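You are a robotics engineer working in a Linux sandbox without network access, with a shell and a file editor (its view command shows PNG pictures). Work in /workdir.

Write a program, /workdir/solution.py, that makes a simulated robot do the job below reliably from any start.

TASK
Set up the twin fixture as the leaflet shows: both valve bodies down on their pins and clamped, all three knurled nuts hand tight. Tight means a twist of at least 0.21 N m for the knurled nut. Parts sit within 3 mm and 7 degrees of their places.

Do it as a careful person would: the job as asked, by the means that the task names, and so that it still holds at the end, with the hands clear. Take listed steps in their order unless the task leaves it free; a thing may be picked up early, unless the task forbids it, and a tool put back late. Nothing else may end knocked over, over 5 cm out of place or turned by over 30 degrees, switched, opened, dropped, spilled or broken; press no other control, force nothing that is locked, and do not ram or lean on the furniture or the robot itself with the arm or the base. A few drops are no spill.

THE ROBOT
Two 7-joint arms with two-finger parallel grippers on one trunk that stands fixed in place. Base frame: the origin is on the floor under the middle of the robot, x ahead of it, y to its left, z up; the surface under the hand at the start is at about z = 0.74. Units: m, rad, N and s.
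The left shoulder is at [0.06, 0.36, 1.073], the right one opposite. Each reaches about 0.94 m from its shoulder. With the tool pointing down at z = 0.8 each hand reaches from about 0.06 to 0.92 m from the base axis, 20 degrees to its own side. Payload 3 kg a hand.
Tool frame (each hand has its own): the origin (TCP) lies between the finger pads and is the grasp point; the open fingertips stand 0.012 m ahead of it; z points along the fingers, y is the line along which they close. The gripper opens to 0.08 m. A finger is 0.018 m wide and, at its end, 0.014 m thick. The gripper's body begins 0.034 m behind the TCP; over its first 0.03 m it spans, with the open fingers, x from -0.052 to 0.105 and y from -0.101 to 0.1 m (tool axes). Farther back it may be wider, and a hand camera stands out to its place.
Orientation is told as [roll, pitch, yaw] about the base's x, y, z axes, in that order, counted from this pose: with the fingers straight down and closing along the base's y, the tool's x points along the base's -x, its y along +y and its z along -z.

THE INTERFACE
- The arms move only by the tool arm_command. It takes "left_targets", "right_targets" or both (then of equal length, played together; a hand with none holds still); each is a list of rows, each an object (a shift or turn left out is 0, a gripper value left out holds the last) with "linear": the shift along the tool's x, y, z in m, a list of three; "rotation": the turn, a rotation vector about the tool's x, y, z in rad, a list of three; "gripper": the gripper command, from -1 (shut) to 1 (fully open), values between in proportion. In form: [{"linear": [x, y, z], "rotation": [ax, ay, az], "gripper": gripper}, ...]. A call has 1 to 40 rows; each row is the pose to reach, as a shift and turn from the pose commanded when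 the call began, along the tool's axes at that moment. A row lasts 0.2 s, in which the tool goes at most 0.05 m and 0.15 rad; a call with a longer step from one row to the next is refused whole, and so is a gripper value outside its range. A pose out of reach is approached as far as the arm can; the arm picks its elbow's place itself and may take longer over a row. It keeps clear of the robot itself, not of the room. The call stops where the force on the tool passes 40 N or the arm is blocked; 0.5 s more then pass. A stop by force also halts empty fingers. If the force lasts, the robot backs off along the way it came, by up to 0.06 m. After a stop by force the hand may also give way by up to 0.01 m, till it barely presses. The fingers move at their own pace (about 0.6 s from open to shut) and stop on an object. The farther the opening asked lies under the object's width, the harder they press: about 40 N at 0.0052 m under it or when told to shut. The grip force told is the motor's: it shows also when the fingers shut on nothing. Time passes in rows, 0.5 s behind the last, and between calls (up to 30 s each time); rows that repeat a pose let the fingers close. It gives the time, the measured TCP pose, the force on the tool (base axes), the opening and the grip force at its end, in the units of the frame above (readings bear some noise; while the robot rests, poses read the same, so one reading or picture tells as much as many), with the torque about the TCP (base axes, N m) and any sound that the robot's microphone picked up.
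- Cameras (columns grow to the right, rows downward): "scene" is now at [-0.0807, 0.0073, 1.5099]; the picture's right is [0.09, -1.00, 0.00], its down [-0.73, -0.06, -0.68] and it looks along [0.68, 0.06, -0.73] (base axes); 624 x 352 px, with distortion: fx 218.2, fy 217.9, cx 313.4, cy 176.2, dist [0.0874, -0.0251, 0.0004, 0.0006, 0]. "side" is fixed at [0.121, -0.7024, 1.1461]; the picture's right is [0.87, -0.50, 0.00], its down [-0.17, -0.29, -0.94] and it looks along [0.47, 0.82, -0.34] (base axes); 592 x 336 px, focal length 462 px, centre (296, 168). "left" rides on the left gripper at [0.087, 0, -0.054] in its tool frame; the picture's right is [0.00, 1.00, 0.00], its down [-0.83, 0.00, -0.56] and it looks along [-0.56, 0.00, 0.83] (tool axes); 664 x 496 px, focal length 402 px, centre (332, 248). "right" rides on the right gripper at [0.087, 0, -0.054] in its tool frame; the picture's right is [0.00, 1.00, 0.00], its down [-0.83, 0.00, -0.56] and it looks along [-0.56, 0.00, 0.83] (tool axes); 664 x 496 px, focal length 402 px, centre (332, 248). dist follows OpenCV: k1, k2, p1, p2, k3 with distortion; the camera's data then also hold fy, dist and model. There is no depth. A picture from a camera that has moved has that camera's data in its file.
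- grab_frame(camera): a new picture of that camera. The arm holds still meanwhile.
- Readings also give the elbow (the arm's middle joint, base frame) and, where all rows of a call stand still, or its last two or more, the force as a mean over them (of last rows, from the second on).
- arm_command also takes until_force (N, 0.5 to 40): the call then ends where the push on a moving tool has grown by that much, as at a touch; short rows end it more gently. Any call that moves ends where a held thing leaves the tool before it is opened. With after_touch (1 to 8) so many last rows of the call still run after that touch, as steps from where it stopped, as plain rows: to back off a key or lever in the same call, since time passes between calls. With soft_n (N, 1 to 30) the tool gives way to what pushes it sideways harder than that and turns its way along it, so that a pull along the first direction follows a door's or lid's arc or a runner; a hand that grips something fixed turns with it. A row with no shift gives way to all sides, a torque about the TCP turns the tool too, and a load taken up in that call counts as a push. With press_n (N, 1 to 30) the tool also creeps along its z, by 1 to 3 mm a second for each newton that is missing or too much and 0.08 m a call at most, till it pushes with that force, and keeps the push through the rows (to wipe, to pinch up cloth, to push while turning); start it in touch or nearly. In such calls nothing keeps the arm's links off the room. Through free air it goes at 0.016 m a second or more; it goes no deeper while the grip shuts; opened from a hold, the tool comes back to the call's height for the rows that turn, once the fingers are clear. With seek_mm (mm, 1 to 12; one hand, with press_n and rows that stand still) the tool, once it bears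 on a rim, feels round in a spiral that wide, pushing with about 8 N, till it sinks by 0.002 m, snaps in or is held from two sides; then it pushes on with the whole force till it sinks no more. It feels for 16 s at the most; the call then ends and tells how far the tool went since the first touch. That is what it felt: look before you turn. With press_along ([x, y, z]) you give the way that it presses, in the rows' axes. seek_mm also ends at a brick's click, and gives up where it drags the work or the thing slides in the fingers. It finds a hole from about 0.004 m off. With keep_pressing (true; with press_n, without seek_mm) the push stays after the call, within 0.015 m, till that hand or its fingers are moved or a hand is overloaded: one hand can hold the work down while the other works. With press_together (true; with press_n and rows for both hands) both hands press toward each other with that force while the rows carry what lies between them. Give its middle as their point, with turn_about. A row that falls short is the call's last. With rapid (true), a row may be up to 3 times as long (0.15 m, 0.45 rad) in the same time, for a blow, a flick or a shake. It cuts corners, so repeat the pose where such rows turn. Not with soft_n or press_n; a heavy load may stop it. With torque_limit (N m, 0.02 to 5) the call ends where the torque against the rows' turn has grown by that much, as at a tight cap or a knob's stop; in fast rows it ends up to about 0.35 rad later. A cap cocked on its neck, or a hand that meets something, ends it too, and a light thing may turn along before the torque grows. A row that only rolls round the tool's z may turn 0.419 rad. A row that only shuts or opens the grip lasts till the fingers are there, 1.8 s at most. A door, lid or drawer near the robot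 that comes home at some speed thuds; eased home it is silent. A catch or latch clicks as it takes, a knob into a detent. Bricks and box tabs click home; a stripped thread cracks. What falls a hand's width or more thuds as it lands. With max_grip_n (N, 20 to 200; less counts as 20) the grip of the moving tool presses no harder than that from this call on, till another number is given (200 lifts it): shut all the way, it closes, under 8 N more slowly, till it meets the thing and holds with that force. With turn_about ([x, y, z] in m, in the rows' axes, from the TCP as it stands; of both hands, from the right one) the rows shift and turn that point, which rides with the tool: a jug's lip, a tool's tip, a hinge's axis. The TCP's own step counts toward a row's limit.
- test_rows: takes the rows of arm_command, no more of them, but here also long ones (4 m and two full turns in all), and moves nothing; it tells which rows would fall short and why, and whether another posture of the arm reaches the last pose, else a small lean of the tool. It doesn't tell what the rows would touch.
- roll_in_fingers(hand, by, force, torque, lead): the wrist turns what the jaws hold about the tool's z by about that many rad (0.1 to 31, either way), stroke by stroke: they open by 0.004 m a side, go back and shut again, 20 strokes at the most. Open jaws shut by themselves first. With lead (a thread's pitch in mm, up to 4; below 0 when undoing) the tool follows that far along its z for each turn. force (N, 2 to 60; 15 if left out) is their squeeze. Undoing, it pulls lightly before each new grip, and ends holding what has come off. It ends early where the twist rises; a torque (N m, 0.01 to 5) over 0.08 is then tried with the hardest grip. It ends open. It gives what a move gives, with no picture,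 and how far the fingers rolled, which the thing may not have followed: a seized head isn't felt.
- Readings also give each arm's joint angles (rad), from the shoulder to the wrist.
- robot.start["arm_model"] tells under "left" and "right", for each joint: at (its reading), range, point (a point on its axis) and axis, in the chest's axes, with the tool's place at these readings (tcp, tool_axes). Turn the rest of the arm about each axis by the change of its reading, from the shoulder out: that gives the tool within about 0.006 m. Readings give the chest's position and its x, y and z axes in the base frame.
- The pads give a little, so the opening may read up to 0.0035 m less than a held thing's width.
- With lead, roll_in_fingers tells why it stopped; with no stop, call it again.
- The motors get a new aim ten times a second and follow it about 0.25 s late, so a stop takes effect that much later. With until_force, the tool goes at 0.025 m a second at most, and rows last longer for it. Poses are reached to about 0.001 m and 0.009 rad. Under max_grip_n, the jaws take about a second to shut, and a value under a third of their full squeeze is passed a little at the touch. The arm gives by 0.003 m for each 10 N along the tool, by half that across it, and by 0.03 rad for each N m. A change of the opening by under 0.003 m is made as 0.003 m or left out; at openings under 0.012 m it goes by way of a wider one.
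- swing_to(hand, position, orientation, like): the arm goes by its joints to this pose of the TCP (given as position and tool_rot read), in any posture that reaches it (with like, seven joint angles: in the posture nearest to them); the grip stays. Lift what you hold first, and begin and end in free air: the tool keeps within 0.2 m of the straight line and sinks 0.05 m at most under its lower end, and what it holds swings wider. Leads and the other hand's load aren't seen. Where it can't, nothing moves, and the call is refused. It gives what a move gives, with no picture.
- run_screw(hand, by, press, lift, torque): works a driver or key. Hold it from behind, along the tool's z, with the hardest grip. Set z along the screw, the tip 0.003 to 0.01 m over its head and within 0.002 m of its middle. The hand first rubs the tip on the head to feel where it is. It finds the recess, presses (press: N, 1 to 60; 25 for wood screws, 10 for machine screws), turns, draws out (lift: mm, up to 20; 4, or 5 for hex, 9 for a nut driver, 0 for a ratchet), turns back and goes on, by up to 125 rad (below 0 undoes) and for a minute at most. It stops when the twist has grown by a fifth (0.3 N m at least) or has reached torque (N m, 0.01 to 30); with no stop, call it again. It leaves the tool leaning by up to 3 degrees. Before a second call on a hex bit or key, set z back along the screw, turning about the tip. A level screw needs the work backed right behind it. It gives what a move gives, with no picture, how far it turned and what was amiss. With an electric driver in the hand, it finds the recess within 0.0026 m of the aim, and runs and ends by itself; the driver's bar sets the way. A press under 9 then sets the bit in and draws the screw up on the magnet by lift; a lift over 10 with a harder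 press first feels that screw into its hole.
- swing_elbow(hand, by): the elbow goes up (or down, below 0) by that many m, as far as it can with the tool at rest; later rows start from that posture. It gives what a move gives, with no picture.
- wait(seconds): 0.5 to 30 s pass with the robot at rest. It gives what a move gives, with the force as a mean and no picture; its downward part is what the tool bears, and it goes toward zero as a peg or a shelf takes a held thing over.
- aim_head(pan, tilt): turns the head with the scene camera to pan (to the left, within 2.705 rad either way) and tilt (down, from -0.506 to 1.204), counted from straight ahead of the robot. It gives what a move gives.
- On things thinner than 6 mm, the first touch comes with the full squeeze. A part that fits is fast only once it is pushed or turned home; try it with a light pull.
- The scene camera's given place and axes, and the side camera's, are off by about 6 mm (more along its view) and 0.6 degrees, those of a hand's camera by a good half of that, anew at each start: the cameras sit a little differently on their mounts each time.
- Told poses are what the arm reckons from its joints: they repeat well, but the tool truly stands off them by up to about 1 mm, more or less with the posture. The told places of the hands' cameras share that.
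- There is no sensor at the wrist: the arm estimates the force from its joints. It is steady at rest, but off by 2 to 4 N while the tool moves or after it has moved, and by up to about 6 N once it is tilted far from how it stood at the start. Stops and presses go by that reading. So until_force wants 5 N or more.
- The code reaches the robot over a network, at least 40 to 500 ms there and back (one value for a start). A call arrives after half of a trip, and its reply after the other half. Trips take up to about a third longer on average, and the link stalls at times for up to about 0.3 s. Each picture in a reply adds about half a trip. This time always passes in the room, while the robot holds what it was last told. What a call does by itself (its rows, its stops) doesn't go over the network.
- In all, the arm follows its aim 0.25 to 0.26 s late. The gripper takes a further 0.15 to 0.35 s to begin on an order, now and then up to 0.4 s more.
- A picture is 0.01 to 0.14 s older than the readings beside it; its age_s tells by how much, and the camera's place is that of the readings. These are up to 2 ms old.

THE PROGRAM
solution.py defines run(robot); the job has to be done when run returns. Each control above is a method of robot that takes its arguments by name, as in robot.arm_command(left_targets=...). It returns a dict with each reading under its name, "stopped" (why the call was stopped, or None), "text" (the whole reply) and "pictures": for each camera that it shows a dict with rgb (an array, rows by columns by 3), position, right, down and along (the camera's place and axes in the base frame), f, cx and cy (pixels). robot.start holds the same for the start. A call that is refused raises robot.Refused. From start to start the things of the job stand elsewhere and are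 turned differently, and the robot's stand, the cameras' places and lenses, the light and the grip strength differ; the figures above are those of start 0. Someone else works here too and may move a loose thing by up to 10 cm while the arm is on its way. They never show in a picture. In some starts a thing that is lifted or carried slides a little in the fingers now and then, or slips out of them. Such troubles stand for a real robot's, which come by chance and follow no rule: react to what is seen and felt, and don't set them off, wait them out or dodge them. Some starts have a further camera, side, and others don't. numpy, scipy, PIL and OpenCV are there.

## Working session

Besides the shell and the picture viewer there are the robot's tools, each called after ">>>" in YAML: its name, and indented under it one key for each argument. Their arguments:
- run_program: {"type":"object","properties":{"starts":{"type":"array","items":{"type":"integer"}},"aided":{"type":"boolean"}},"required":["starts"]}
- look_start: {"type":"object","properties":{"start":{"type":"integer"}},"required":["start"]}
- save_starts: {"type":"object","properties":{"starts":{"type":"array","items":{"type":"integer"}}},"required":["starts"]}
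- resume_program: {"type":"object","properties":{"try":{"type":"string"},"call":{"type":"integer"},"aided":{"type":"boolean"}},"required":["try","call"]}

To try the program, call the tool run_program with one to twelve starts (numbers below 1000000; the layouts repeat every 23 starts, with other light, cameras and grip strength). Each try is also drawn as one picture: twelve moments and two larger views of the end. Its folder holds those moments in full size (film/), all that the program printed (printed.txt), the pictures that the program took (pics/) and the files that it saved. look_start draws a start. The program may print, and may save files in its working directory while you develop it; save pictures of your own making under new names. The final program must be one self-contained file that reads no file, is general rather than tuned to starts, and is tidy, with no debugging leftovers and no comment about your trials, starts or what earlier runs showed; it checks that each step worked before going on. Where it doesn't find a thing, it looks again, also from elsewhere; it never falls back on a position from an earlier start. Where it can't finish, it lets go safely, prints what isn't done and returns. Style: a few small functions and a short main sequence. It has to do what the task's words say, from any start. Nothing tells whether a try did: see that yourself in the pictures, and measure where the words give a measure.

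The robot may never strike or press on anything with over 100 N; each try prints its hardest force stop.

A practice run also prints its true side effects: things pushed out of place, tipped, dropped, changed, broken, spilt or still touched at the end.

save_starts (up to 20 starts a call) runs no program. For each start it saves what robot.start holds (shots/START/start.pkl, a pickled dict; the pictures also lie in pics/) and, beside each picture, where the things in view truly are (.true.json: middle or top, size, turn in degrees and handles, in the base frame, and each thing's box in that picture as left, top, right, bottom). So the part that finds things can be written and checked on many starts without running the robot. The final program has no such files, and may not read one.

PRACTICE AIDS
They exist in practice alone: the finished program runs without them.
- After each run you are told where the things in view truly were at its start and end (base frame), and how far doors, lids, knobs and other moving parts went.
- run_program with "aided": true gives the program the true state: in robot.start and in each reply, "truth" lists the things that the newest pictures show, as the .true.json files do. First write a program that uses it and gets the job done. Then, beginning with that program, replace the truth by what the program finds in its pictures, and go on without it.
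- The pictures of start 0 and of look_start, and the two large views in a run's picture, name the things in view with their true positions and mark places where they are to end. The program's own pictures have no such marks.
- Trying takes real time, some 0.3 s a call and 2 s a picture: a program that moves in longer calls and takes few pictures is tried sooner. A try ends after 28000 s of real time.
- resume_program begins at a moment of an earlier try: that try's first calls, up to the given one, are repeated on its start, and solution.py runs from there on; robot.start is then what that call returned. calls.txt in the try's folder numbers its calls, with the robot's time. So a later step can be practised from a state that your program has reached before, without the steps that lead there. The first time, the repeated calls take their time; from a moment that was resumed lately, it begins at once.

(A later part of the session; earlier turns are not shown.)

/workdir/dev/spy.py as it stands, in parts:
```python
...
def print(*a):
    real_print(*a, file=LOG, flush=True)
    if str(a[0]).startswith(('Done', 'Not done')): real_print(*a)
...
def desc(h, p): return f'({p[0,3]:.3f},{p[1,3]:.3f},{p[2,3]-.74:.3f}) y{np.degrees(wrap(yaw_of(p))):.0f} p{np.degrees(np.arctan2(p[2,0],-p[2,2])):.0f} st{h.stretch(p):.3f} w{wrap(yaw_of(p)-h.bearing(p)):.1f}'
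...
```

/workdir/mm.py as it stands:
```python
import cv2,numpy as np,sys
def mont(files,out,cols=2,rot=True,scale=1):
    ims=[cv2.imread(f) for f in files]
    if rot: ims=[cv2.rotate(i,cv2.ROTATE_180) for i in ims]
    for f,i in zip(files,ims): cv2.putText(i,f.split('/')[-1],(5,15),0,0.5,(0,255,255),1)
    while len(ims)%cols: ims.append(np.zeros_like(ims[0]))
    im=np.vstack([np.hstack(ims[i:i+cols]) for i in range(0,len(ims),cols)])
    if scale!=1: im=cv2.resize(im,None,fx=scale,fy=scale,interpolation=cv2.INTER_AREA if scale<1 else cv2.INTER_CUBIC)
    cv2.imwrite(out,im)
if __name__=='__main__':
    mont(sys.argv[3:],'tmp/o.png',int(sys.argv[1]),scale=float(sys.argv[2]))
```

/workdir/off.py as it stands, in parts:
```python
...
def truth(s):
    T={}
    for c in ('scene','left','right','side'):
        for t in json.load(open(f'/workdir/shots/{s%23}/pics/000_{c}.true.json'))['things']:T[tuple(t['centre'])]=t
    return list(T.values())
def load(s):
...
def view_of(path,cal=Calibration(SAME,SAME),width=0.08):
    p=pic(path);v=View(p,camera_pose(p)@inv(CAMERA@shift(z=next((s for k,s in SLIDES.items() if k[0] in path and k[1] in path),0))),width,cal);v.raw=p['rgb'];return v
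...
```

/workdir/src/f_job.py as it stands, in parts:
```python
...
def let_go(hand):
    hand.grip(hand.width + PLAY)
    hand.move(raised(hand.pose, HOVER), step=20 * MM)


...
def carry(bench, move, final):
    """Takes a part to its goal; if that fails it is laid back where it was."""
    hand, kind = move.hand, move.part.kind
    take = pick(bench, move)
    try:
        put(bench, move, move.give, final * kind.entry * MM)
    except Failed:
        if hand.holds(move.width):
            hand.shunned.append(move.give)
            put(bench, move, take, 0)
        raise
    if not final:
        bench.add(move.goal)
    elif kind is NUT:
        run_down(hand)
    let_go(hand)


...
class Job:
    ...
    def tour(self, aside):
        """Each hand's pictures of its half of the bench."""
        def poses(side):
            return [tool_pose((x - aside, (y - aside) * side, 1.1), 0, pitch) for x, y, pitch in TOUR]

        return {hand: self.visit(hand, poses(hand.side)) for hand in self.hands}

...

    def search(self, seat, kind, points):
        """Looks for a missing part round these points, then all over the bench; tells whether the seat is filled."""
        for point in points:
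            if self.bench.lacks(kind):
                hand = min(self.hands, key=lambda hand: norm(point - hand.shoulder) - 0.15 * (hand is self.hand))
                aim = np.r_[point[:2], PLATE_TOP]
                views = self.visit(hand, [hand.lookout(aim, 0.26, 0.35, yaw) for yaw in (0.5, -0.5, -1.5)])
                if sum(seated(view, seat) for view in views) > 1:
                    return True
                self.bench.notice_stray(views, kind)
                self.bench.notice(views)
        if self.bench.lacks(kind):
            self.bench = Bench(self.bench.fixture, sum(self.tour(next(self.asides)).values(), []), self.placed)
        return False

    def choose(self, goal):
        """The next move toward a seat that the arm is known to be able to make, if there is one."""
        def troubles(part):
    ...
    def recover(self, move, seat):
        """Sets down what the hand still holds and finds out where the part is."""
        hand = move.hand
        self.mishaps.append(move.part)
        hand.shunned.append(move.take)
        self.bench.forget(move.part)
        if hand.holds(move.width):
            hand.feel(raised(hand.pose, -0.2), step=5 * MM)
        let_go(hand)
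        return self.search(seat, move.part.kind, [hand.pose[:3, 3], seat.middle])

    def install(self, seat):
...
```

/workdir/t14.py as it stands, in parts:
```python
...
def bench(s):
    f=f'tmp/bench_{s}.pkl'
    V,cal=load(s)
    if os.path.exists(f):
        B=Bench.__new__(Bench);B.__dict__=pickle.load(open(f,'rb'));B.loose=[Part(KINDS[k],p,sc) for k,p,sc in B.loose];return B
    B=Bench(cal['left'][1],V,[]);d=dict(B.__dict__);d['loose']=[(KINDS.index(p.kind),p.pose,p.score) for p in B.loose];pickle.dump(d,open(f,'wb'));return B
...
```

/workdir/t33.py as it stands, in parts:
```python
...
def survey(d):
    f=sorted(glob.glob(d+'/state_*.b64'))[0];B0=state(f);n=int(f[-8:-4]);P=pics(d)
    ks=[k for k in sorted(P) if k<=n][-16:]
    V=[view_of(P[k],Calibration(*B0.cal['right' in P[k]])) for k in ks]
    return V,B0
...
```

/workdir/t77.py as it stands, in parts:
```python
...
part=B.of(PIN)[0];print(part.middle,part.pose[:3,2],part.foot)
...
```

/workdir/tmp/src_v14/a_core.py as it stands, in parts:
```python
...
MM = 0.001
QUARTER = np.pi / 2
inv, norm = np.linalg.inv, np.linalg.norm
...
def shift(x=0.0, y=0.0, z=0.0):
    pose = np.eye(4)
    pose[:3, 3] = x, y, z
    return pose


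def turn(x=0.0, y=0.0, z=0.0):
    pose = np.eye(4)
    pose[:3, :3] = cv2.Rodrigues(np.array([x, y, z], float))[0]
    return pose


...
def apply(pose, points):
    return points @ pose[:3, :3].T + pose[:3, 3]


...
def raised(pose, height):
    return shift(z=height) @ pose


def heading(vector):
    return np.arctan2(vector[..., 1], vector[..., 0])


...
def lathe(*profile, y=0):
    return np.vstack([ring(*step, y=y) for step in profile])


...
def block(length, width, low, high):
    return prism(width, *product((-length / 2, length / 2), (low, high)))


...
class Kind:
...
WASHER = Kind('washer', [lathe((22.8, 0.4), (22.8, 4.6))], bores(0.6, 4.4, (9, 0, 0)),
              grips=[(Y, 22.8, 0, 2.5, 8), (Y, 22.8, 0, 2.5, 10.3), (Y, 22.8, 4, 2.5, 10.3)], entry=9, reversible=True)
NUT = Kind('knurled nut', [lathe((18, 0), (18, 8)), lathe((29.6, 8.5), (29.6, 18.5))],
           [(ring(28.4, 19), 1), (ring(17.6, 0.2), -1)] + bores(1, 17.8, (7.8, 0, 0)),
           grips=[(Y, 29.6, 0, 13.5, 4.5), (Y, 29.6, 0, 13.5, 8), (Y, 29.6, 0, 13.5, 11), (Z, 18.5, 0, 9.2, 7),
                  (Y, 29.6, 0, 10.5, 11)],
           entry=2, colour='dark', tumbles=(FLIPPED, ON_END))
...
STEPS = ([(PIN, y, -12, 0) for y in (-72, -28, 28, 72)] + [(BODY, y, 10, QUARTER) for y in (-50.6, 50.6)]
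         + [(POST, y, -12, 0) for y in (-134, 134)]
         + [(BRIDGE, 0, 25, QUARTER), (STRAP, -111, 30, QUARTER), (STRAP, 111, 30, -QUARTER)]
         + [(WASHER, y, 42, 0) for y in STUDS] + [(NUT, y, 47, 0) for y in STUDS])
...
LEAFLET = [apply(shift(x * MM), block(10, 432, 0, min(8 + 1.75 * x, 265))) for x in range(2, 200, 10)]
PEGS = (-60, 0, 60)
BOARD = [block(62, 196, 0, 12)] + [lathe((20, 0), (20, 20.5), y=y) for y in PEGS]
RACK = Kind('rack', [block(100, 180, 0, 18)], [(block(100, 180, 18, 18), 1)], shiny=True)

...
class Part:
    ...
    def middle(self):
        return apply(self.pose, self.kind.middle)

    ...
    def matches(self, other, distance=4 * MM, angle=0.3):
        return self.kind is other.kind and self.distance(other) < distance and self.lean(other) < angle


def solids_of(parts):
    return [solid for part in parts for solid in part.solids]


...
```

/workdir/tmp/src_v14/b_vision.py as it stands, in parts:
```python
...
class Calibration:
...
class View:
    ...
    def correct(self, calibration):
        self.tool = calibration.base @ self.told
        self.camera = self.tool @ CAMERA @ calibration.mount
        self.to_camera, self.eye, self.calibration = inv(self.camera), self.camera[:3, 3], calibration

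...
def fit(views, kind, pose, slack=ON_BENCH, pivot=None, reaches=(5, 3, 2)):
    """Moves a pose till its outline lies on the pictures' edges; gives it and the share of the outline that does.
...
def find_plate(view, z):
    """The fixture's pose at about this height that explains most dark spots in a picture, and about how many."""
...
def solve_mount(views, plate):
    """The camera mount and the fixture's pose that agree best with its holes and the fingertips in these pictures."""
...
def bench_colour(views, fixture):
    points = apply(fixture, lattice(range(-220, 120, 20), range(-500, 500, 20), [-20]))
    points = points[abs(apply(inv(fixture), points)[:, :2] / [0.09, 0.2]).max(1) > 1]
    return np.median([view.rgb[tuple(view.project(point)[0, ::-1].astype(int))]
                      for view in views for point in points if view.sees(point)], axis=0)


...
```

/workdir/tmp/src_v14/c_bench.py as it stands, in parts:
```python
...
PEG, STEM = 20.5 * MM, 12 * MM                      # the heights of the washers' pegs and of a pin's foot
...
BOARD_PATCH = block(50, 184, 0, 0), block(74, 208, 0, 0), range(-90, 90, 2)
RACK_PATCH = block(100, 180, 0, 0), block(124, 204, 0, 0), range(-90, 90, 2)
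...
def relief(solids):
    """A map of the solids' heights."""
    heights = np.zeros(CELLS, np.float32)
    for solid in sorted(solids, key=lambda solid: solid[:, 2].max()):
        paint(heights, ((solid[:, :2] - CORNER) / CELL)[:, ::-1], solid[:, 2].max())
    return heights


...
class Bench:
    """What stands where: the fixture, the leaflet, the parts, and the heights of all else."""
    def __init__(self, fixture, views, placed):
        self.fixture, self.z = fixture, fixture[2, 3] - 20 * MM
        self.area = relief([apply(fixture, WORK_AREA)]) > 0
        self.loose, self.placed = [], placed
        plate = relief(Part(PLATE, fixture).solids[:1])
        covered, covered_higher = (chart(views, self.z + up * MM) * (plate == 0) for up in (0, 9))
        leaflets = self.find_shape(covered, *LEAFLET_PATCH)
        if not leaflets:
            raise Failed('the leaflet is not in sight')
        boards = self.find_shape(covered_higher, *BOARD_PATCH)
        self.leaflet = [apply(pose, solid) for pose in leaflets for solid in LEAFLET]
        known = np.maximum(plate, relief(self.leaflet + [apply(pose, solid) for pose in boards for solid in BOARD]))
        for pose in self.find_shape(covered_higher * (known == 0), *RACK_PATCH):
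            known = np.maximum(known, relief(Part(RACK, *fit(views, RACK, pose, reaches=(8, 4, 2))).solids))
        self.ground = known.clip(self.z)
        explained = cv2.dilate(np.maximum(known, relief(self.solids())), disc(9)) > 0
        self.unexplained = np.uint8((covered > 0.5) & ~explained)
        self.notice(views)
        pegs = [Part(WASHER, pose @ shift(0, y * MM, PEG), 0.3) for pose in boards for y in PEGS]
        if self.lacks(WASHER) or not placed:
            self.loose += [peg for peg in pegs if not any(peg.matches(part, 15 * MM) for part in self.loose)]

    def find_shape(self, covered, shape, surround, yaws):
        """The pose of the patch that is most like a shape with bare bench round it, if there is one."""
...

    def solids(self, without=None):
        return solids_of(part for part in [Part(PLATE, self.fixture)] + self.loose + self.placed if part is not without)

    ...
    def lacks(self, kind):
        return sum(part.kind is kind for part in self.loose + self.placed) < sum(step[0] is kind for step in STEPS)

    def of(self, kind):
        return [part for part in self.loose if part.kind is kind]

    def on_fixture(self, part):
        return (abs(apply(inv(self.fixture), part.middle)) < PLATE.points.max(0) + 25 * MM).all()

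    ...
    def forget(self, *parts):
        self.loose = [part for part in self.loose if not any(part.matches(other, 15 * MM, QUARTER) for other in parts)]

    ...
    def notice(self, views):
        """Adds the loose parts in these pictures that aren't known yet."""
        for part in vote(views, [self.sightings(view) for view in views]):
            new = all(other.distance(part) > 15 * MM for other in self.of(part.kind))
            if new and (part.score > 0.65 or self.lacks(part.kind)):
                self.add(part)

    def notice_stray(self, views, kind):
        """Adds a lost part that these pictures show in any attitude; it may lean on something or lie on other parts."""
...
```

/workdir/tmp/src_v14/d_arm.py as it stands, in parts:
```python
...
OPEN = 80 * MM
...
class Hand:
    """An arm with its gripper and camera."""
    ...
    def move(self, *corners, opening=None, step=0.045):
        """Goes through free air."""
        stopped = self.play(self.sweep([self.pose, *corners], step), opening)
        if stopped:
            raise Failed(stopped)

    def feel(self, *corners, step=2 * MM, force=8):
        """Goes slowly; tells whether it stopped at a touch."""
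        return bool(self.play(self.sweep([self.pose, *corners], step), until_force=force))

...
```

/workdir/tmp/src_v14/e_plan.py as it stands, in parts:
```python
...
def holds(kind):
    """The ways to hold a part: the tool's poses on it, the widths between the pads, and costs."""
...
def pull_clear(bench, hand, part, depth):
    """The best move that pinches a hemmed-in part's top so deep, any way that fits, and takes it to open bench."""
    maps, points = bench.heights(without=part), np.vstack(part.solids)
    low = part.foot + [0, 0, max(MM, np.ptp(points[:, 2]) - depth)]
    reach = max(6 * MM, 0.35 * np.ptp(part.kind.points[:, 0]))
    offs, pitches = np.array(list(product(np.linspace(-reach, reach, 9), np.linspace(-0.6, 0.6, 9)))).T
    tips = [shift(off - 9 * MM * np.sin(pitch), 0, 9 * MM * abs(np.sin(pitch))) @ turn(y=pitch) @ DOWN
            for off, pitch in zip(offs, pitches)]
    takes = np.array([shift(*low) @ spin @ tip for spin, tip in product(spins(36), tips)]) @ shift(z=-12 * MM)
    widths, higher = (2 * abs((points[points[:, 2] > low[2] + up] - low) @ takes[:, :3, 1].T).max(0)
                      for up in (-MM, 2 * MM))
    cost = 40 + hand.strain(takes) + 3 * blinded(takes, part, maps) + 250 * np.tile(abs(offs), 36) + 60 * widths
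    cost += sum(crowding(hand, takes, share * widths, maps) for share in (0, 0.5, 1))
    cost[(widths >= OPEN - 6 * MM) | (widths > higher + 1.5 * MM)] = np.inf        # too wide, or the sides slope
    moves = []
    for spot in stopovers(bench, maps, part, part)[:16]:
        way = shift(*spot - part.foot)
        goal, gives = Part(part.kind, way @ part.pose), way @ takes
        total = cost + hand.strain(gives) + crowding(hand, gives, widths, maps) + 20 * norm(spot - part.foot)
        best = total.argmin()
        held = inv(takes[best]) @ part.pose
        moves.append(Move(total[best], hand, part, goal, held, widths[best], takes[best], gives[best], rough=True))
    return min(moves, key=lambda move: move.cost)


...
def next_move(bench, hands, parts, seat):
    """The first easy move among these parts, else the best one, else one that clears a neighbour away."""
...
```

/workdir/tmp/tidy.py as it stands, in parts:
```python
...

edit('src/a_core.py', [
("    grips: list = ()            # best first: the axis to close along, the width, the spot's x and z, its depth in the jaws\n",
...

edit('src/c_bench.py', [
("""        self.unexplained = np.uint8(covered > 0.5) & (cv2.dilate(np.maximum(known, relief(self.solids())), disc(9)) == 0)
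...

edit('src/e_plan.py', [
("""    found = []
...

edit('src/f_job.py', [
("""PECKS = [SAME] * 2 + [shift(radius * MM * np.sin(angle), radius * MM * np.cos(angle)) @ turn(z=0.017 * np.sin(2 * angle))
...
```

View /workdir/tmp/o.png

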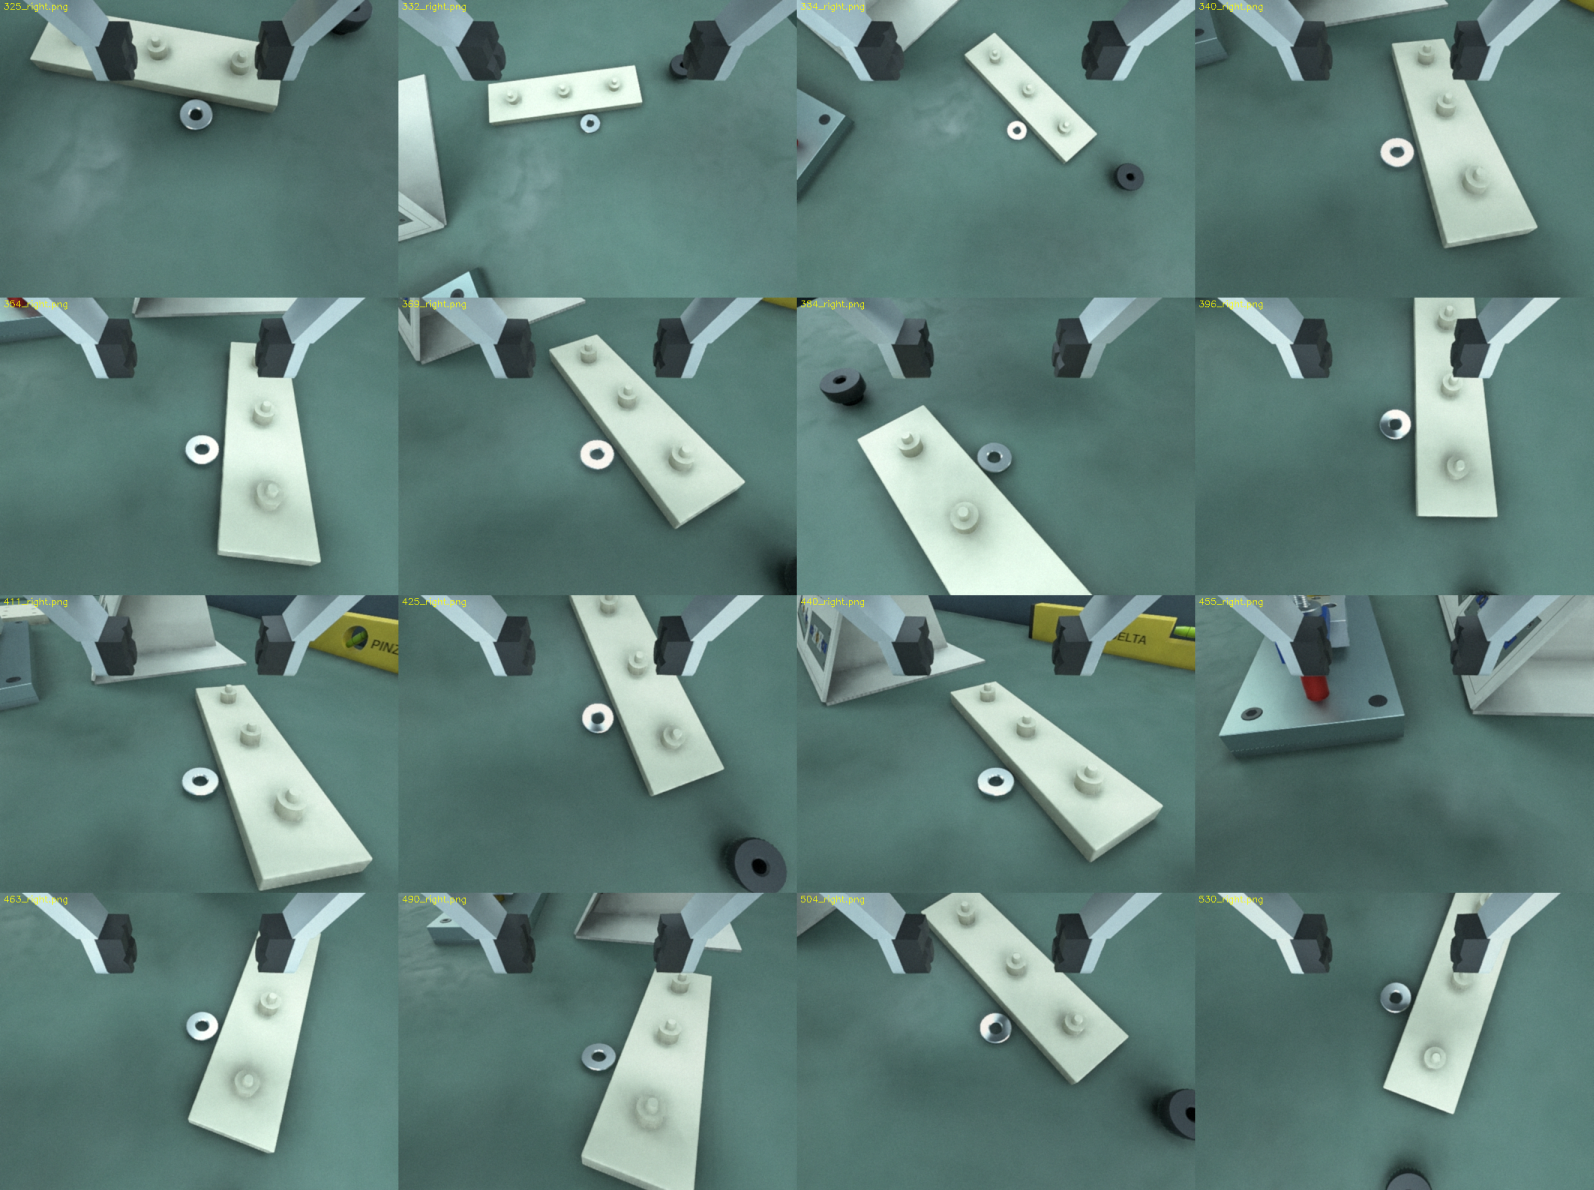

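```bash
cd /workdir && P=runs/030_start164/pics; python3 mm.py 4 0.6 $(for n in 017 277 285 287 289 293 298 302 304 306 308 312 317 321 325 332; do echo $P/${n}_right.png; done); cat > t78.py <<'EOF'
import json,glob,sys,numpy as np
for n in sys.argv[2:]:
    d=json.load(open(glob.glob(f'/workdir/runs/{sys.argv[1]}/pics/{n}_*.json')[0]))
    A=np.array([d['right'],d['down'],d['along']]).T
    C=np.array([[0, -0.8268, -0.5625, 0.0867], [1, 0, 0, 0], [0, -0.5625, 0.8268, -0.0538], [0, 0, 0, 1]])
    T=np.eye(4);T[:3,:3]=A;T[:3,3]=d['position'];T=T@np.linalg.inv(C)
    print(n,(T[:3,3]*1e3).round(1),'yaw',round(np.degrees(np.arctan2(T[1,1],T[0,1]))-90),'pitch',round(np.degrees(np.arctan2(T[2,0],-T[2,2]))))
EOF
python3 t78.py 030_start164 017 277 285 287 289 293 298 302 304 306 308 312 317 321 325 332; sed -n 236,300p runs/030_start164/calls.txt | awk '{printf "%s:%s:%s  ", $1,$2,substr($4,1,4)}'
```

```text
017 [ 700.5 -479.6 1098.8] yaw 0 pitch 12
277 [ 719.4 -172.5  830.9] yaw 61 pitch 0
285 [ 689.9 -113.4  932.2] yaw -28 pitch 20
287 [ 690.7 -115.2  931.7] yaw 28 pitch 20
289 [ 690.9 -115.7  931.2] yaw 86 pitch 20
293 [ 751.8 -122.1  831.4] yaw 59 pitch 0
298 [589.6  96.6 839.1] yaw 90 pitch 0
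302 [589.3  96.1 873.6] yaw -270 pitch 1
304 [589.4  97.5 932.2] yaw -29 pitch 20
306 [588.5  96.6 931.6] yaw 29 pitch 20
308 [589.9  96.  931. ] yaw 86 pitch 20
312 [783.  -71.7 832.9] yaw 73 pitch 0
317 [588.8 201.1 836.8] yaw 90 pitch 0
321 [590.2 200.6 873.1] yaw 90 pitch 2
325 [ 692.2 -131.9  820.3] yaw -20 pitch 17
332 [ 691.  -130.3  931.4] yaw -29 pitch 20
236:615.4:test  237:621.7:arm_  238:621.9:grab  239:623.9:arm_  240:626.3:arm_  241:627.5:arm_  242:629.6:arm_  243:630.8:arm_  244:631.9:arm_  245:637.0:arm_  246:637.1:grab  247:640.2:arm_  248:640.3:grab  249:643.4:arm_  250:643.5:grab  251:654.3:test  252:657.7:arm_  253:657.8:grab  254:659.6:arm_  255:662.0:arm_  256:663.2:arm_  257:669.0:arm_  258:669.1:grab  259:673.3:arm_  260:674.4:arm_  261:675.8:arm_  262:675.9:grab  263:681.4:arm_  264:681.5:grab  265:684.6:arm_  266:684.6:grab  267:687.8:arm_  268:687.9:grab  269:689.6:test  270:693.4:arm_  271:693.5:grab  272:695.3:arm_  273:697.7:arm_  274:698.9:arm_  275:706.0:arm_  276:706.0:grab  277:709.5:arm_  278:710.7:arm_  279:712.0:arm_  280:712.1:grab  281:742.2:test  282:747.7:arm_  283:747.8:grab  284:749.5:arm_  285:751.9:arm_  286:753.0:arm_  287:754.2:arm_  288:755.6:arm_  289:758.3:arm_  290:758.4:grab  291:761.5:arm_  292:761.5:grab  293:764.6:arm_  294:764.7:grab  295:779.1:test  296:782.5:arm_  297:782.6:grab  298:784.1:arm_  299:786.5:arm_  300:787.8:arm_  
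```

View /workdir/tmp/o.png

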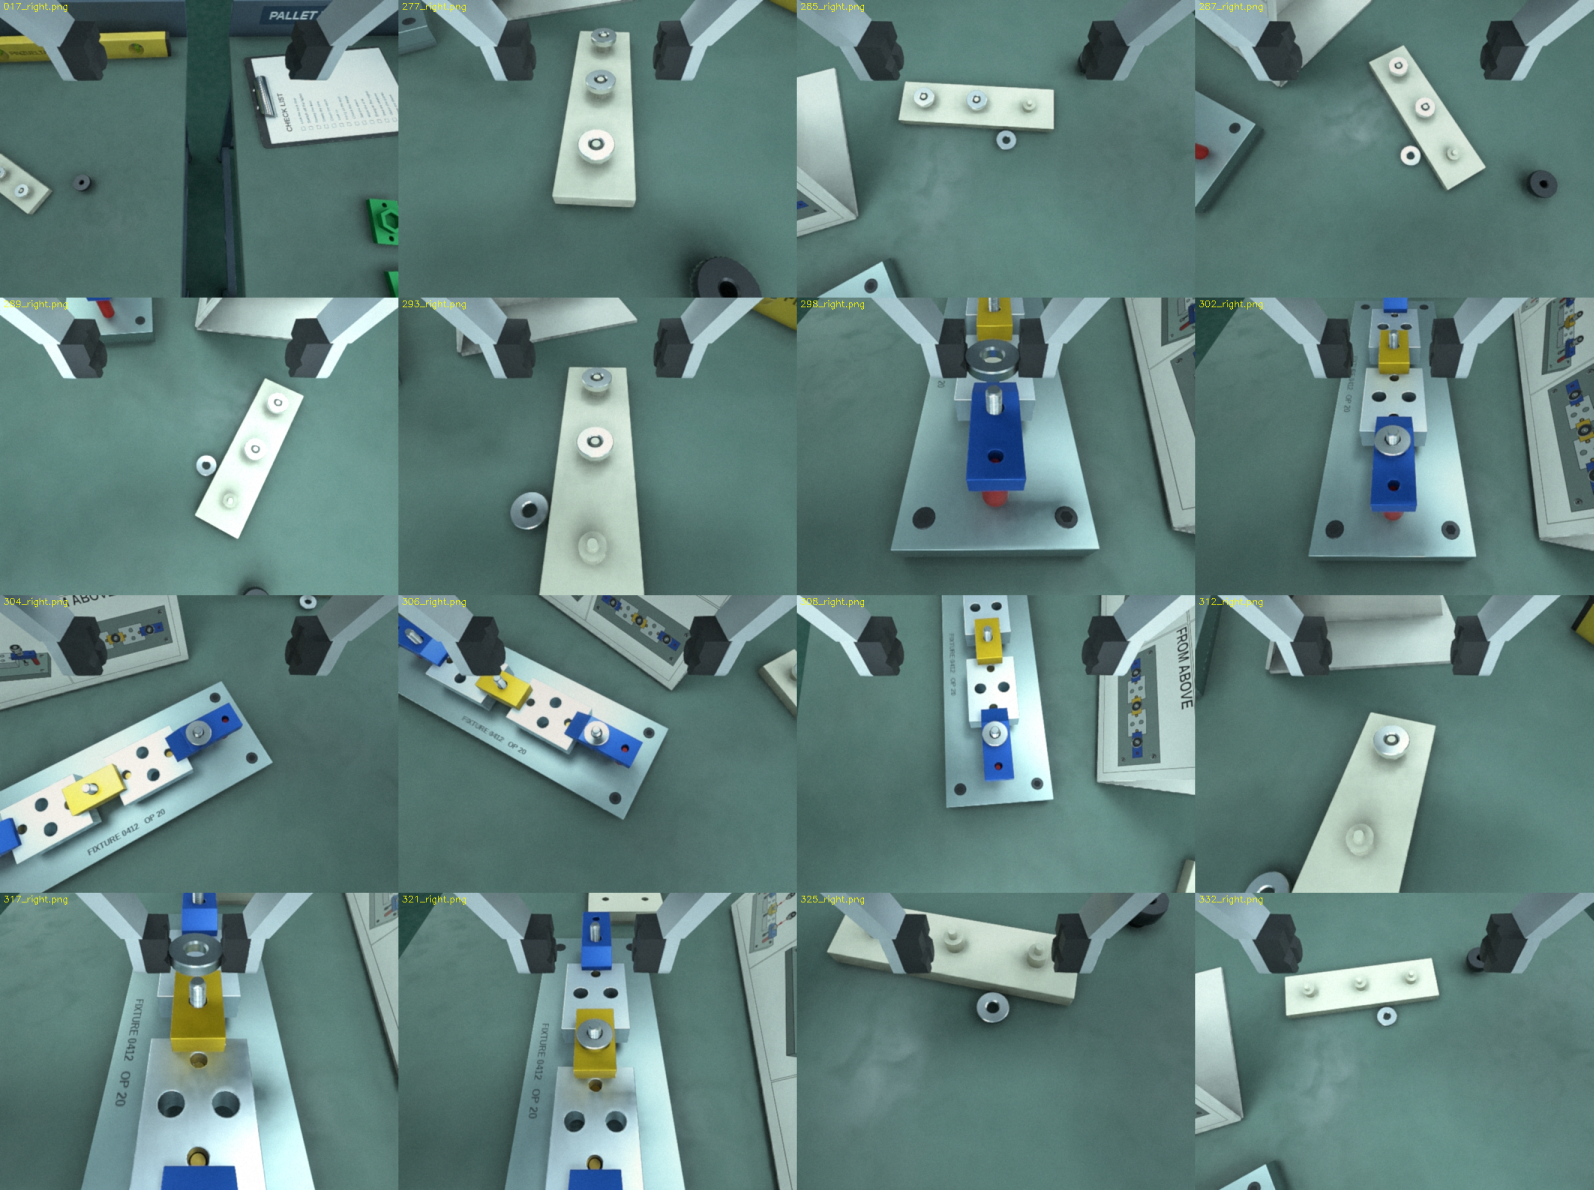

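```bash
cd /workdir && cat off.py | head -40; cat t33.py; grep -n "washer" runs/027_start143/log.txt | head -4 | cut -c1-160; ls t6*.py | xargs grep -l -i rack
```

```text
import pickle,glob,time,json,sys,os
for f in sorted(glob.glob('/workdir/src/[a-e]_*.py')): exec(compile(open(f).read(),f,'exec'))
np.set_printoptions(suppress=True,linewidth=170,precision=2)
def truth(s):
    T={}
    for c in ('scene','left','right','side'):
        for t in json.load(open(f'/workdir/shots/{s%23}/pics/000_{c}.true.json'))['things']:T[tuple(t['centre'])]=t
    return list(T.values())
def load(s):
    cache=f'/workdir/tmp/cal2_{s}.pkl'
    L=pickle.load(open(sorted(glob.glob(f'/workdir/runs/*_start{s}/log.pkl'))[0],'rb'))
    V=[View(p,camera_pose(p)@inv(CAMERA),0.08,Calibration(SAME,SAME)) for n,t,o,p in L]
    for v,(n,t,o,p) in zip(V,L):v.arm=n;v.tag=t;v.raw=p['rgb']
    if not os.path.exists(cache):
        plate=max((find_plate(v,0.76) for v in V[:8]),key=lambda e:e[1])[0]
        pickle.dump({n:solve_mount([v for v in V if v.arm==n],plate) for n in('left','right')},open(cache,'wb'))
    cal=pickle.load(open(cache,'rb'))
    for n in('left','right'):
        c=Calibration(cal[n][0],cal['left'][1]@inv(cal[n][1]));W=[v for v in V if v.arm==n]
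        for v in W:v.correct(c)
        c.bench_colour=bench_colour(W,cal['left'][1])
        for v in W:v.correct(c)
    return V,cal
def tile(view,kind,pose,size=220,raw=None,text=''):
    pts,_=outline(view,kind,pose);u=view.project(pts);a=view.project(apply(pose,kind.points));c=(a.max(0)+a.min(0))/2;h=np.ptp(a,axis=0).max()/2+10;k=size/(2*h)
    M=np.array([[-k,0,size/2+k*c[0]],[0,-k,size/2+k*c[1]]]);im=cv2.warpAffine(np.ascontiguousarray(view.raw if raw is None else raw),M,(size,size),flags=cv2.INTER_CUBIC)
    hid=hidden(view,pts,pad_boxes(view.width))
    for q,h in zip(u@M[:,:2].T+M[:,2],hid):cv2.circle(im,tuple(q.round().astype(int)),1,(255,255,0) if h else (255,0,255),-1)
    cv2.putText(im,text,(3,14),0,0.45,(255,255,0),1)
    return im
def sheet(T,cols,out='/workdir/tmp/o.png'):
    T=list(T)
    while len(T)%cols:T.append(T[0]*0)
    cv2.imwrite(out,np.vstack([np.hstack(T[i:i+cols]) for i in range(0,len(T),cols)])[...,::-1])

def pic(path):
    d=json.load(open(path[:-4]+'.json'));d['rgb']=cv2.imread(path)[...,::-1].copy();return d
def view_of(path,cal=Calibration(SAME,SAME),width=0.08):
    p=pic(path);v=View(p,camera_pose(p)@inv(CAMERA@shift(z=next((s for k,s in SLIDES.items() if k[0] in path and k[1] in path),0))),width,cal);v.raw=p['rgb'];return v
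SLIDES={('start110/','left'):4.4*MM,('start24/','left'):1.4*MM}
# rebuild the bench from the survey pictures of runs and compare with truth
from t16 import *
from t26 import pics
from multiprocessing import Pool
def survey(d):
    f=sorted(glob.glob(d+'/state_*.b64'))[0];B0=state(f);n=int(f[-8:-4]);P=pics(d)
    ks=[k for k in sorted(P) if k<=n][-16:]
    V=[view_of(P[k],Calibration(*B0.cal['right' in P[k]])) for k in ks]
    return V,B0
def one(d):
    V,B0=survey(d);t0=time.time();B=Bench(B0.fixture,V,[]);s=int(d.split('start')[1]);T=truth(s);o=f'{d[5:]} {time.time()-t0:.0f}s {[len(B.of(k)) for k in KINDS]}'
    for p in B.loose:
        t=min(T,key=lambda t:norm(np.array(t['centre'])-p.middle));e=(np.array(t['centre'])-p.middle)*1e3
        if 3.5<norm(e)<20 or abs(e[2])>2.5 and norm(e)<20 or p.score<0.5:o+=f'\n    {p.kind.name[:6]} sc {p.score:.2f} z {p.middle[2]*1e3:.0f} err {e.round(1)} {t["name"]}'
    m=np.maximum(B.ground,relief(B.solids()));im=cv2.applyColorMap(np.clip(np.sqrt(np.clip(m-B.z,0,1))*900,0,255).astype(np.uint8),cv2.COLORMAP_JET)
    im[abs(B.ground-B.z-RACK.height)<1e-4]=255
    im=im[::-1,::-1][60:460,120:820].copy();cv2.putText(im,d[5:],(5,390),0,1,(255,255,255),2)
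    return o,cv2.resize(im,(490,280),interpolation=cv2.INTER_AREA)[...,::-1]
if __name__=='__main__':
    R=Pool(2).map(one,sys.argv[1:]);print('\n'.join(r[0] for r in R));sheet([r[1] for r in R],3)
61:#180 t424 washer right c0.5 w23 (0.832,-0.305,0.031) y60 p-0 st0.693 w0.2 -> (0.640,-0.054,0.077) y90 p-0 st0.570 w0.3
66:#192 t450 washer right c0.0 w23 (0.808,-0.249,0.031) y60 p-0 st0.675 w0.1 -> (0.640,0.050,0.077) y90 p-0 st0.624 w0.2
71:#204 t474 washer right c0.2 w23 (0.784,-0.195,0.031) y54 p-0 st0.661 w-0.1 -> (0.640,0.154,0.077) y90 p-0 st0.689 w0.1
```

```bash
cd /workdir && cat > t79.py <<'EOF'
# measure the peg board
from t33 import *
def meas(d):
    V,B0=survey(d);T=[t for t in truth(int(d.split('start')[1])) if 'washer' in t['name']];c=np.array([t['centre'] for t in T])
    mid=c.mean(0);way=c[-1]-c[0];pose=shift(mid[0],mid[1],B0.z)@turn(z=heading(way)-QUARTER)
    res=[]
    for w,l,h in product((44,46,48,50,52),(176,180,184),(10,12,14)):
        K=Kind('b',[block(w,l,0,h)],[(block(w,l,h,h),1)],shiny=True)
        p,s=fit(V,K,pose,reaches=(4,3,2));res.append((round(s,2),w,l,h,((p-pose)[:2,3]*1e3).round(1).tolist()))
    return d,sorted(res)[::-1][:5]
if __name__=='__main__':
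    for r in Pool(2).map(meas,sys.argv[1:]):print(*r)
EOF
time python3 t79.py runs/027_start143 runs/027_start145 runs/027_start146 runs/027_start136
```

```text
runs/027_start143 [(0.86, 50, 180, 12, [-0.7, 0.3]), (0.81, 50, 184, 12, [0.1, -1.5]), (0.81, 50, 176, 12, [-1.5, 2.2]), (0.76, 50, 180, 10, [1.1, -0.9]), (0.72, 50, 184, 10, [2.0, -3.0])]
runs/027_start145 [(0.82, 50, 180, 12, [-0.8, 0.2]), (0.78, 50, 176, 12, [-0.9, 2.5]), (0.77, 50, 184, 12, [-0.7, -1.4]), (0.77, 50, 180, 10, [0.6, -0.3]), (0.75, 50, 184, 10, [0.7, -2.2])]
runs/027_start146 [(0.83, 50, 180, 12, [1.5, -0.2]), (0.76, 50, 184, 12, [0.4, -1.8]), (0.76, 50, 176, 12, [2.6, 1.5]), (0.66, 50, 180, 10, [2.2, -0.7]), (0.63, 48, 180, 12, [0.9, 0.3])]
runs/027_start136 [(0.88, 50, 180, 12, [1.8, 0.8]), (0.84, 50, 184, 12, [1.9, -1.1]), (0.84, 50, 176, 12, [1.6, 2.9]), (0.69, 50, 180, 10, [3.3, -0.6]), (0.67, 50, 176, 10, [3.2, 1.2])]
real	0m11.894s
user	0m19.933s
sys	0m0.385s
```

```bash
cd /workdir && cat > t80.py <<'EOF'
# replay of a final-build run: survey + stray washer + plan
from t16 import *
d='runs/030_start164';F=sorted(f for f in glob.glob(d+'/pics/*.png') if '/000_' not in f)
def calib():
    f='tmp/cal_164.pkl'
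    V=[view_of(p) for p in F[:16]]
    for v,p in zip(V,F):v.arm='left' if 'left' in p else 'right'
    if not os.path.exists(f):
        plate=max((find_plate(v,0.76) for v in V[:8]),key=lambda e:e[1])[0]
        pickle.dump({n:solve_mount([v for v in V if v.arm==n],plate) for n in('left','right')},open(f,'wb'))
    cal=pickle.load(open(f,'rb'));C={}
    for n in('left','right'):
        c=C[n]=Calibration(cal[n][0],cal['left'][1]@inv(cal[n][1]));W=[v for v in V if v.arm==n]
        for v in W:v.correct(c)
        c.bench_colour=bench_colour(W,cal['left'][1])
    return V,C,cal['left'][1]
V,C,fx=calib();B=Bench(fx,V,[]);H=[Hand(R,'left'),Hand(R,'right')]
print([(p.middle*1e3,round(p.score,2)) for p in B.of(WASHER)])
seats=[Part(kind,fx@shift(0,y*MM,z*MM)@turn(z=yaw)) for kind,y,z,yaw in STEPS]
B.placed+=seats[:11];B.loose=[p for p in B.loose if p.kind in(WASHER,NUT)]
B.forget(min(B.of(WASHER),key=lambda p:p.middle[1]))
W=[view_of(f'{d}/pics/{n}_right.png',C['right']) for n in(285,287,289)]
B.notice_stray(W,WASHER);B.notice(W)
print([(p.middle*1e3,round(p.score,2),p.pose[:3,2]) for p in B.of(WASHER)])
w=B.of(WASHER)[-1];B.loose=[p for p in B.loose if p.kind is NUT]+[w];B.placed+=seats[11:13]
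goal=Part(WASHER,raised(seats[13].pose,5*MM));t=time.time();m=next_move(B,H,[w],goal)
print(m.hand.name,round(m.cost,1),m.rough,desc(m.hand,m.take),'->',desc(m.hand,m.give),'held',apply(m.held,WASHER.middle)*1e3,time.time()-t)
EOF
python3 t80.py
```

```text
[(array([ 751.44, -125.14,  763.03]), np.float64(0.46)), (array([ 719.26, -176.24,  763.03]), np.float64(0.36)), (array([781.8 , -75.12, 763.03]), 0.3)]
[(array([ 751.44, -125.14,  763.03]), np.float64(0.46), array([0., 0., 1.])), (array([781.8 , -75.12, 763.03]), 0.3, array([0., 0., 1.])), (array([ 698.25, -135.36,  743.53]), np.float64(0.77), array([-0.26,  0.12,  0.96]))]
right 50.4 True (0.692,-0.133,0.019) yaw  -20 pitch  17 st 0.641 w -1.5 -> (0.663,-0.079,0.021) yaw  -20 pitch  17 st 0.631 w -1.6 held [-11.37   0.    12.76] 29.220404148101807
```

```bash
cd /workdir && python3 - <<'EOF'
def sub(p,old,new):
    s=open(p).read();assert s.count(old)==1,(p,old);open(p,'w').write(s.replace(old,new))
sub('src/a_core.py',"""BOARD = [block(62, 196, 0, 12)] + [lathe((20, 0), (20, 20.5), y=y) for y in PEGS]
""","""BOARD = Kind('board', [block(50, 180, 0, 12)] + [lathe((20, 0), (20, 20.5), y=y) for y in PEGS],
             [(block(50, 180, 12, 12), 1)], shiny=True)
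""")
sub('src/c_bench.py',"""        boards = self.find_shape(covered_higher, *BOARD_PATCH)
        self.leaflet = [apply(pose, solid) for pose in leaflets for solid in LEAFLET]
        known = np.maximum(plate, relief(self.leaflet + [apply(pose, solid) for pose in boards for solid in BOARD]))
        for pose in self.find_shape(covered_higher * (known == 0), *RACK_PATCH):
            known = np.maximum(known, relief(Part(RACK, *fit(views, RACK, pose, reaches=(8, 4, 2))).solids))
        self.ground = known.clip(self.z)
""","""        self.leaflet = [apply(pose, solid) for pose in leaflets for solid in LEAFLET]
        boards = self.find_stand(views, BOARD, covered_higher, BOARD_PATCH)
        known = np.maximum(plate, relief(self.leaflet + solids_of(boards)))
        racks = self.find_stand(views, RACK, covered_higher * (known == 0), RACK_PATCH)
        known = np.maximum(known, relief(solids_of(racks)))
        self.ground = known.clip(self.z)
""")
sub('src/c_bench.py',"""        pegs = [Part(WASHER, pose @ shift(0, y * MM, PEG), 0.3) for pose in boards for y in PEGS]
""","""        pegs = [Part(WASHER, board.pose @ shift(0, y * MM, PEG), 0.3) for board in boards for y in PEGS]
""")
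sub('src/c_bench.py',"""    def solids(self, without=None):
""","""    def find_stand(self, views, kind, covered, patch):
        \"\"\"The board or the rack, fitted to the edges of its top, if it is there.\"\"\"
        return [Part(kind, *fit(views, kind, pose, reaches=(8, 4, 2))) for pose in self.find_shape(covered, *patch)]

    def solids(self, without=None):
""")
sub('src/e_plan.py',"""    reach = max(6 * MM, 0.35 * np.ptp(part.kind.points[:, 0]))
""","""    size = np.ptp(part.kind.points, axis=0)
    reach = 0.35 * size[0] if part.kind.symmetry else 6 * MM
""")
sub('src/e_plan.py',"""    cost[(widths >= OPEN - 6 * MM) | (widths > higher + 1.5 * MM)] = np.inf        # too wide, or the sides slope
""","""    aside, _, ahead, _ = (inv(takes) @ np.r_[part.middle, 1]).T
    squeezed_out = (widths > higher + 1.5 * MM) | (abs(aside) > reach + MM) | (ahead > size.min() / 2 + 10 * MM)
    cost[squeezed_out | (widths >= OPEN - 6 * MM)] = np.inf
""")
sub('src/f_job.py',"""        if self.bench.lacks(kind):
            self.bench = Bench(self.bench.fixture, sum(self.tour(next(self.asides)).values(), []), self.placed)
        return False

    def choose(self, goal):
        \"\"\"The next move toward a seat that the arm is known to be able to make, if there is one.\"\"\"
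        def troubles(part):
            return sum(part.matches(other, 15 * MM) for other in self.mishaps)

        parts = sorted(self.bench.of(goal.kind), key=lambda part: (troubles(part), part.middle[1]))
        parts = [part for part in parts if self.bench.on_fixture(part) and troubles(part) < 3] or parts
        stubborn = [part for part in parts[:1] if troubles(part) % 3 == 2]
""","""        if self.bench.lacks(kind):
            self.map_again()
        return False

    def troubles(self, part):
        \"\"\"How many moves have failed on a part where it lies.\"\"\"
        return sum(part.matches(other, 15 * MM) for other in self.mishaps)

    def choose(self, goal):
        \"\"\"The next move toward a seat that the arm is known to be able to make, if there is one.\"\"\"
        parts = sorted(self.bench.of(goal.kind), key=lambda part: (self.troubles(part), part.middle[1]))
        parts = [part for part in parts if self.bench.on_fixture(part) and self.troubles(part) < 3] or parts
        stubborn = [part for part in parts[:1] if self.troubles(part) % 3 == 2]
""")
sub('src/f_job.py',"""    def search(self, seat, kind, points):
""","""    def map_again(self):
        self.bench = Bench(self.bench.fixture, sum(self.tour(next(self.asides)).values(), []), self.placed)

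    def search(self, seat, kind, points):
""")
sub('src/f_job.py',"""        self.bench.forget(move.part)
        if hand.holds(move.width):
            hand.feel(raised(hand.pose, -0.2), step=5 * MM)
        let_go(hand)
        return self.search(seat, move.part.kind, [hand.pose[:3, 3], seat.middle])
""","""        if hand.holds(move.width):
            hand.feel(raised(hand.pose, -0.2), step=5 * MM)
        let_go(hand)
        points = [hand.pose[:3, 3], seat.middle]
        if self.troubles(move.part) % 3 == 0:       # what stands round it may have been moved
            self.map_again()
        self.bench.forget(move.part)
        return self.search(seat, move.part.kind, points)
""")
EOF
awk 'length>120' src/*.py; python3 t80.py; python3 t77.py | tail -2; grep -n "BOARD" src/*.py dev/*.py | cut -c1-150
```

```text
[(array([ 751.44, -125.14,  763.03]), np.float64(0.46)), (array([ 719.26, -176.24,  763.03]), np.float64(0.36)), (array([782.4 , -74.57, 763.03]), 0.3)]
[(array([ 751.44, -125.14,  763.03]), np.float64(0.46), array([0., 0., 1.])), (array([782.4 , -74.57, 763.03]), 0.3, array([0., 0., 1.])), (array([ 698.28, -135.3 ,  742.13]), np.float64(0.89), array([0., 0., 1.]))]
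right 6.5 False (0.695,-0.133,0.013) yaw  152 pitch  -0 st 0.597 w 1.5 -> (0.550,-0.077,0.013) yaw   75 pitch  -0 st 0.491 w 0.0 held [ 4.   0.  10.5] 7.699370861053467
4 left inf (0.818,-0.188,0.029) yaw    0 pitch -34 st 0.782 w 1.4 -> (0.694,-0.290,0.029) yaw    0 pitch -34 st 0.765 w 1.6 0.012220117904420624 2.7650790214538574
4 right 46.7 (0.825,-0.188,0.027) yaw  160 pitch   9 st 0.680 w 1.8 -> (0.701,-0.290,0.027) yaw  160 pitch   9 st 0.542 w 1.9 0.012384505468302432 2.847357988357544
src/a_core.py:194:BOARD = Kind('board', [block(50, 180, 0, 12)] + [lathe((20, 0), (20, 20.5), y=y) for y in PEGS],
src/c_bench.py:11:BOARD_PATCH = block(50, 184, 0, 0), block(74, 208, 0, 0), range(-90, 90, 2)
src/c_bench.py:53:        boards = self.find_stand(views, BOARD, covered_higher, BOARD_PATCH)
```

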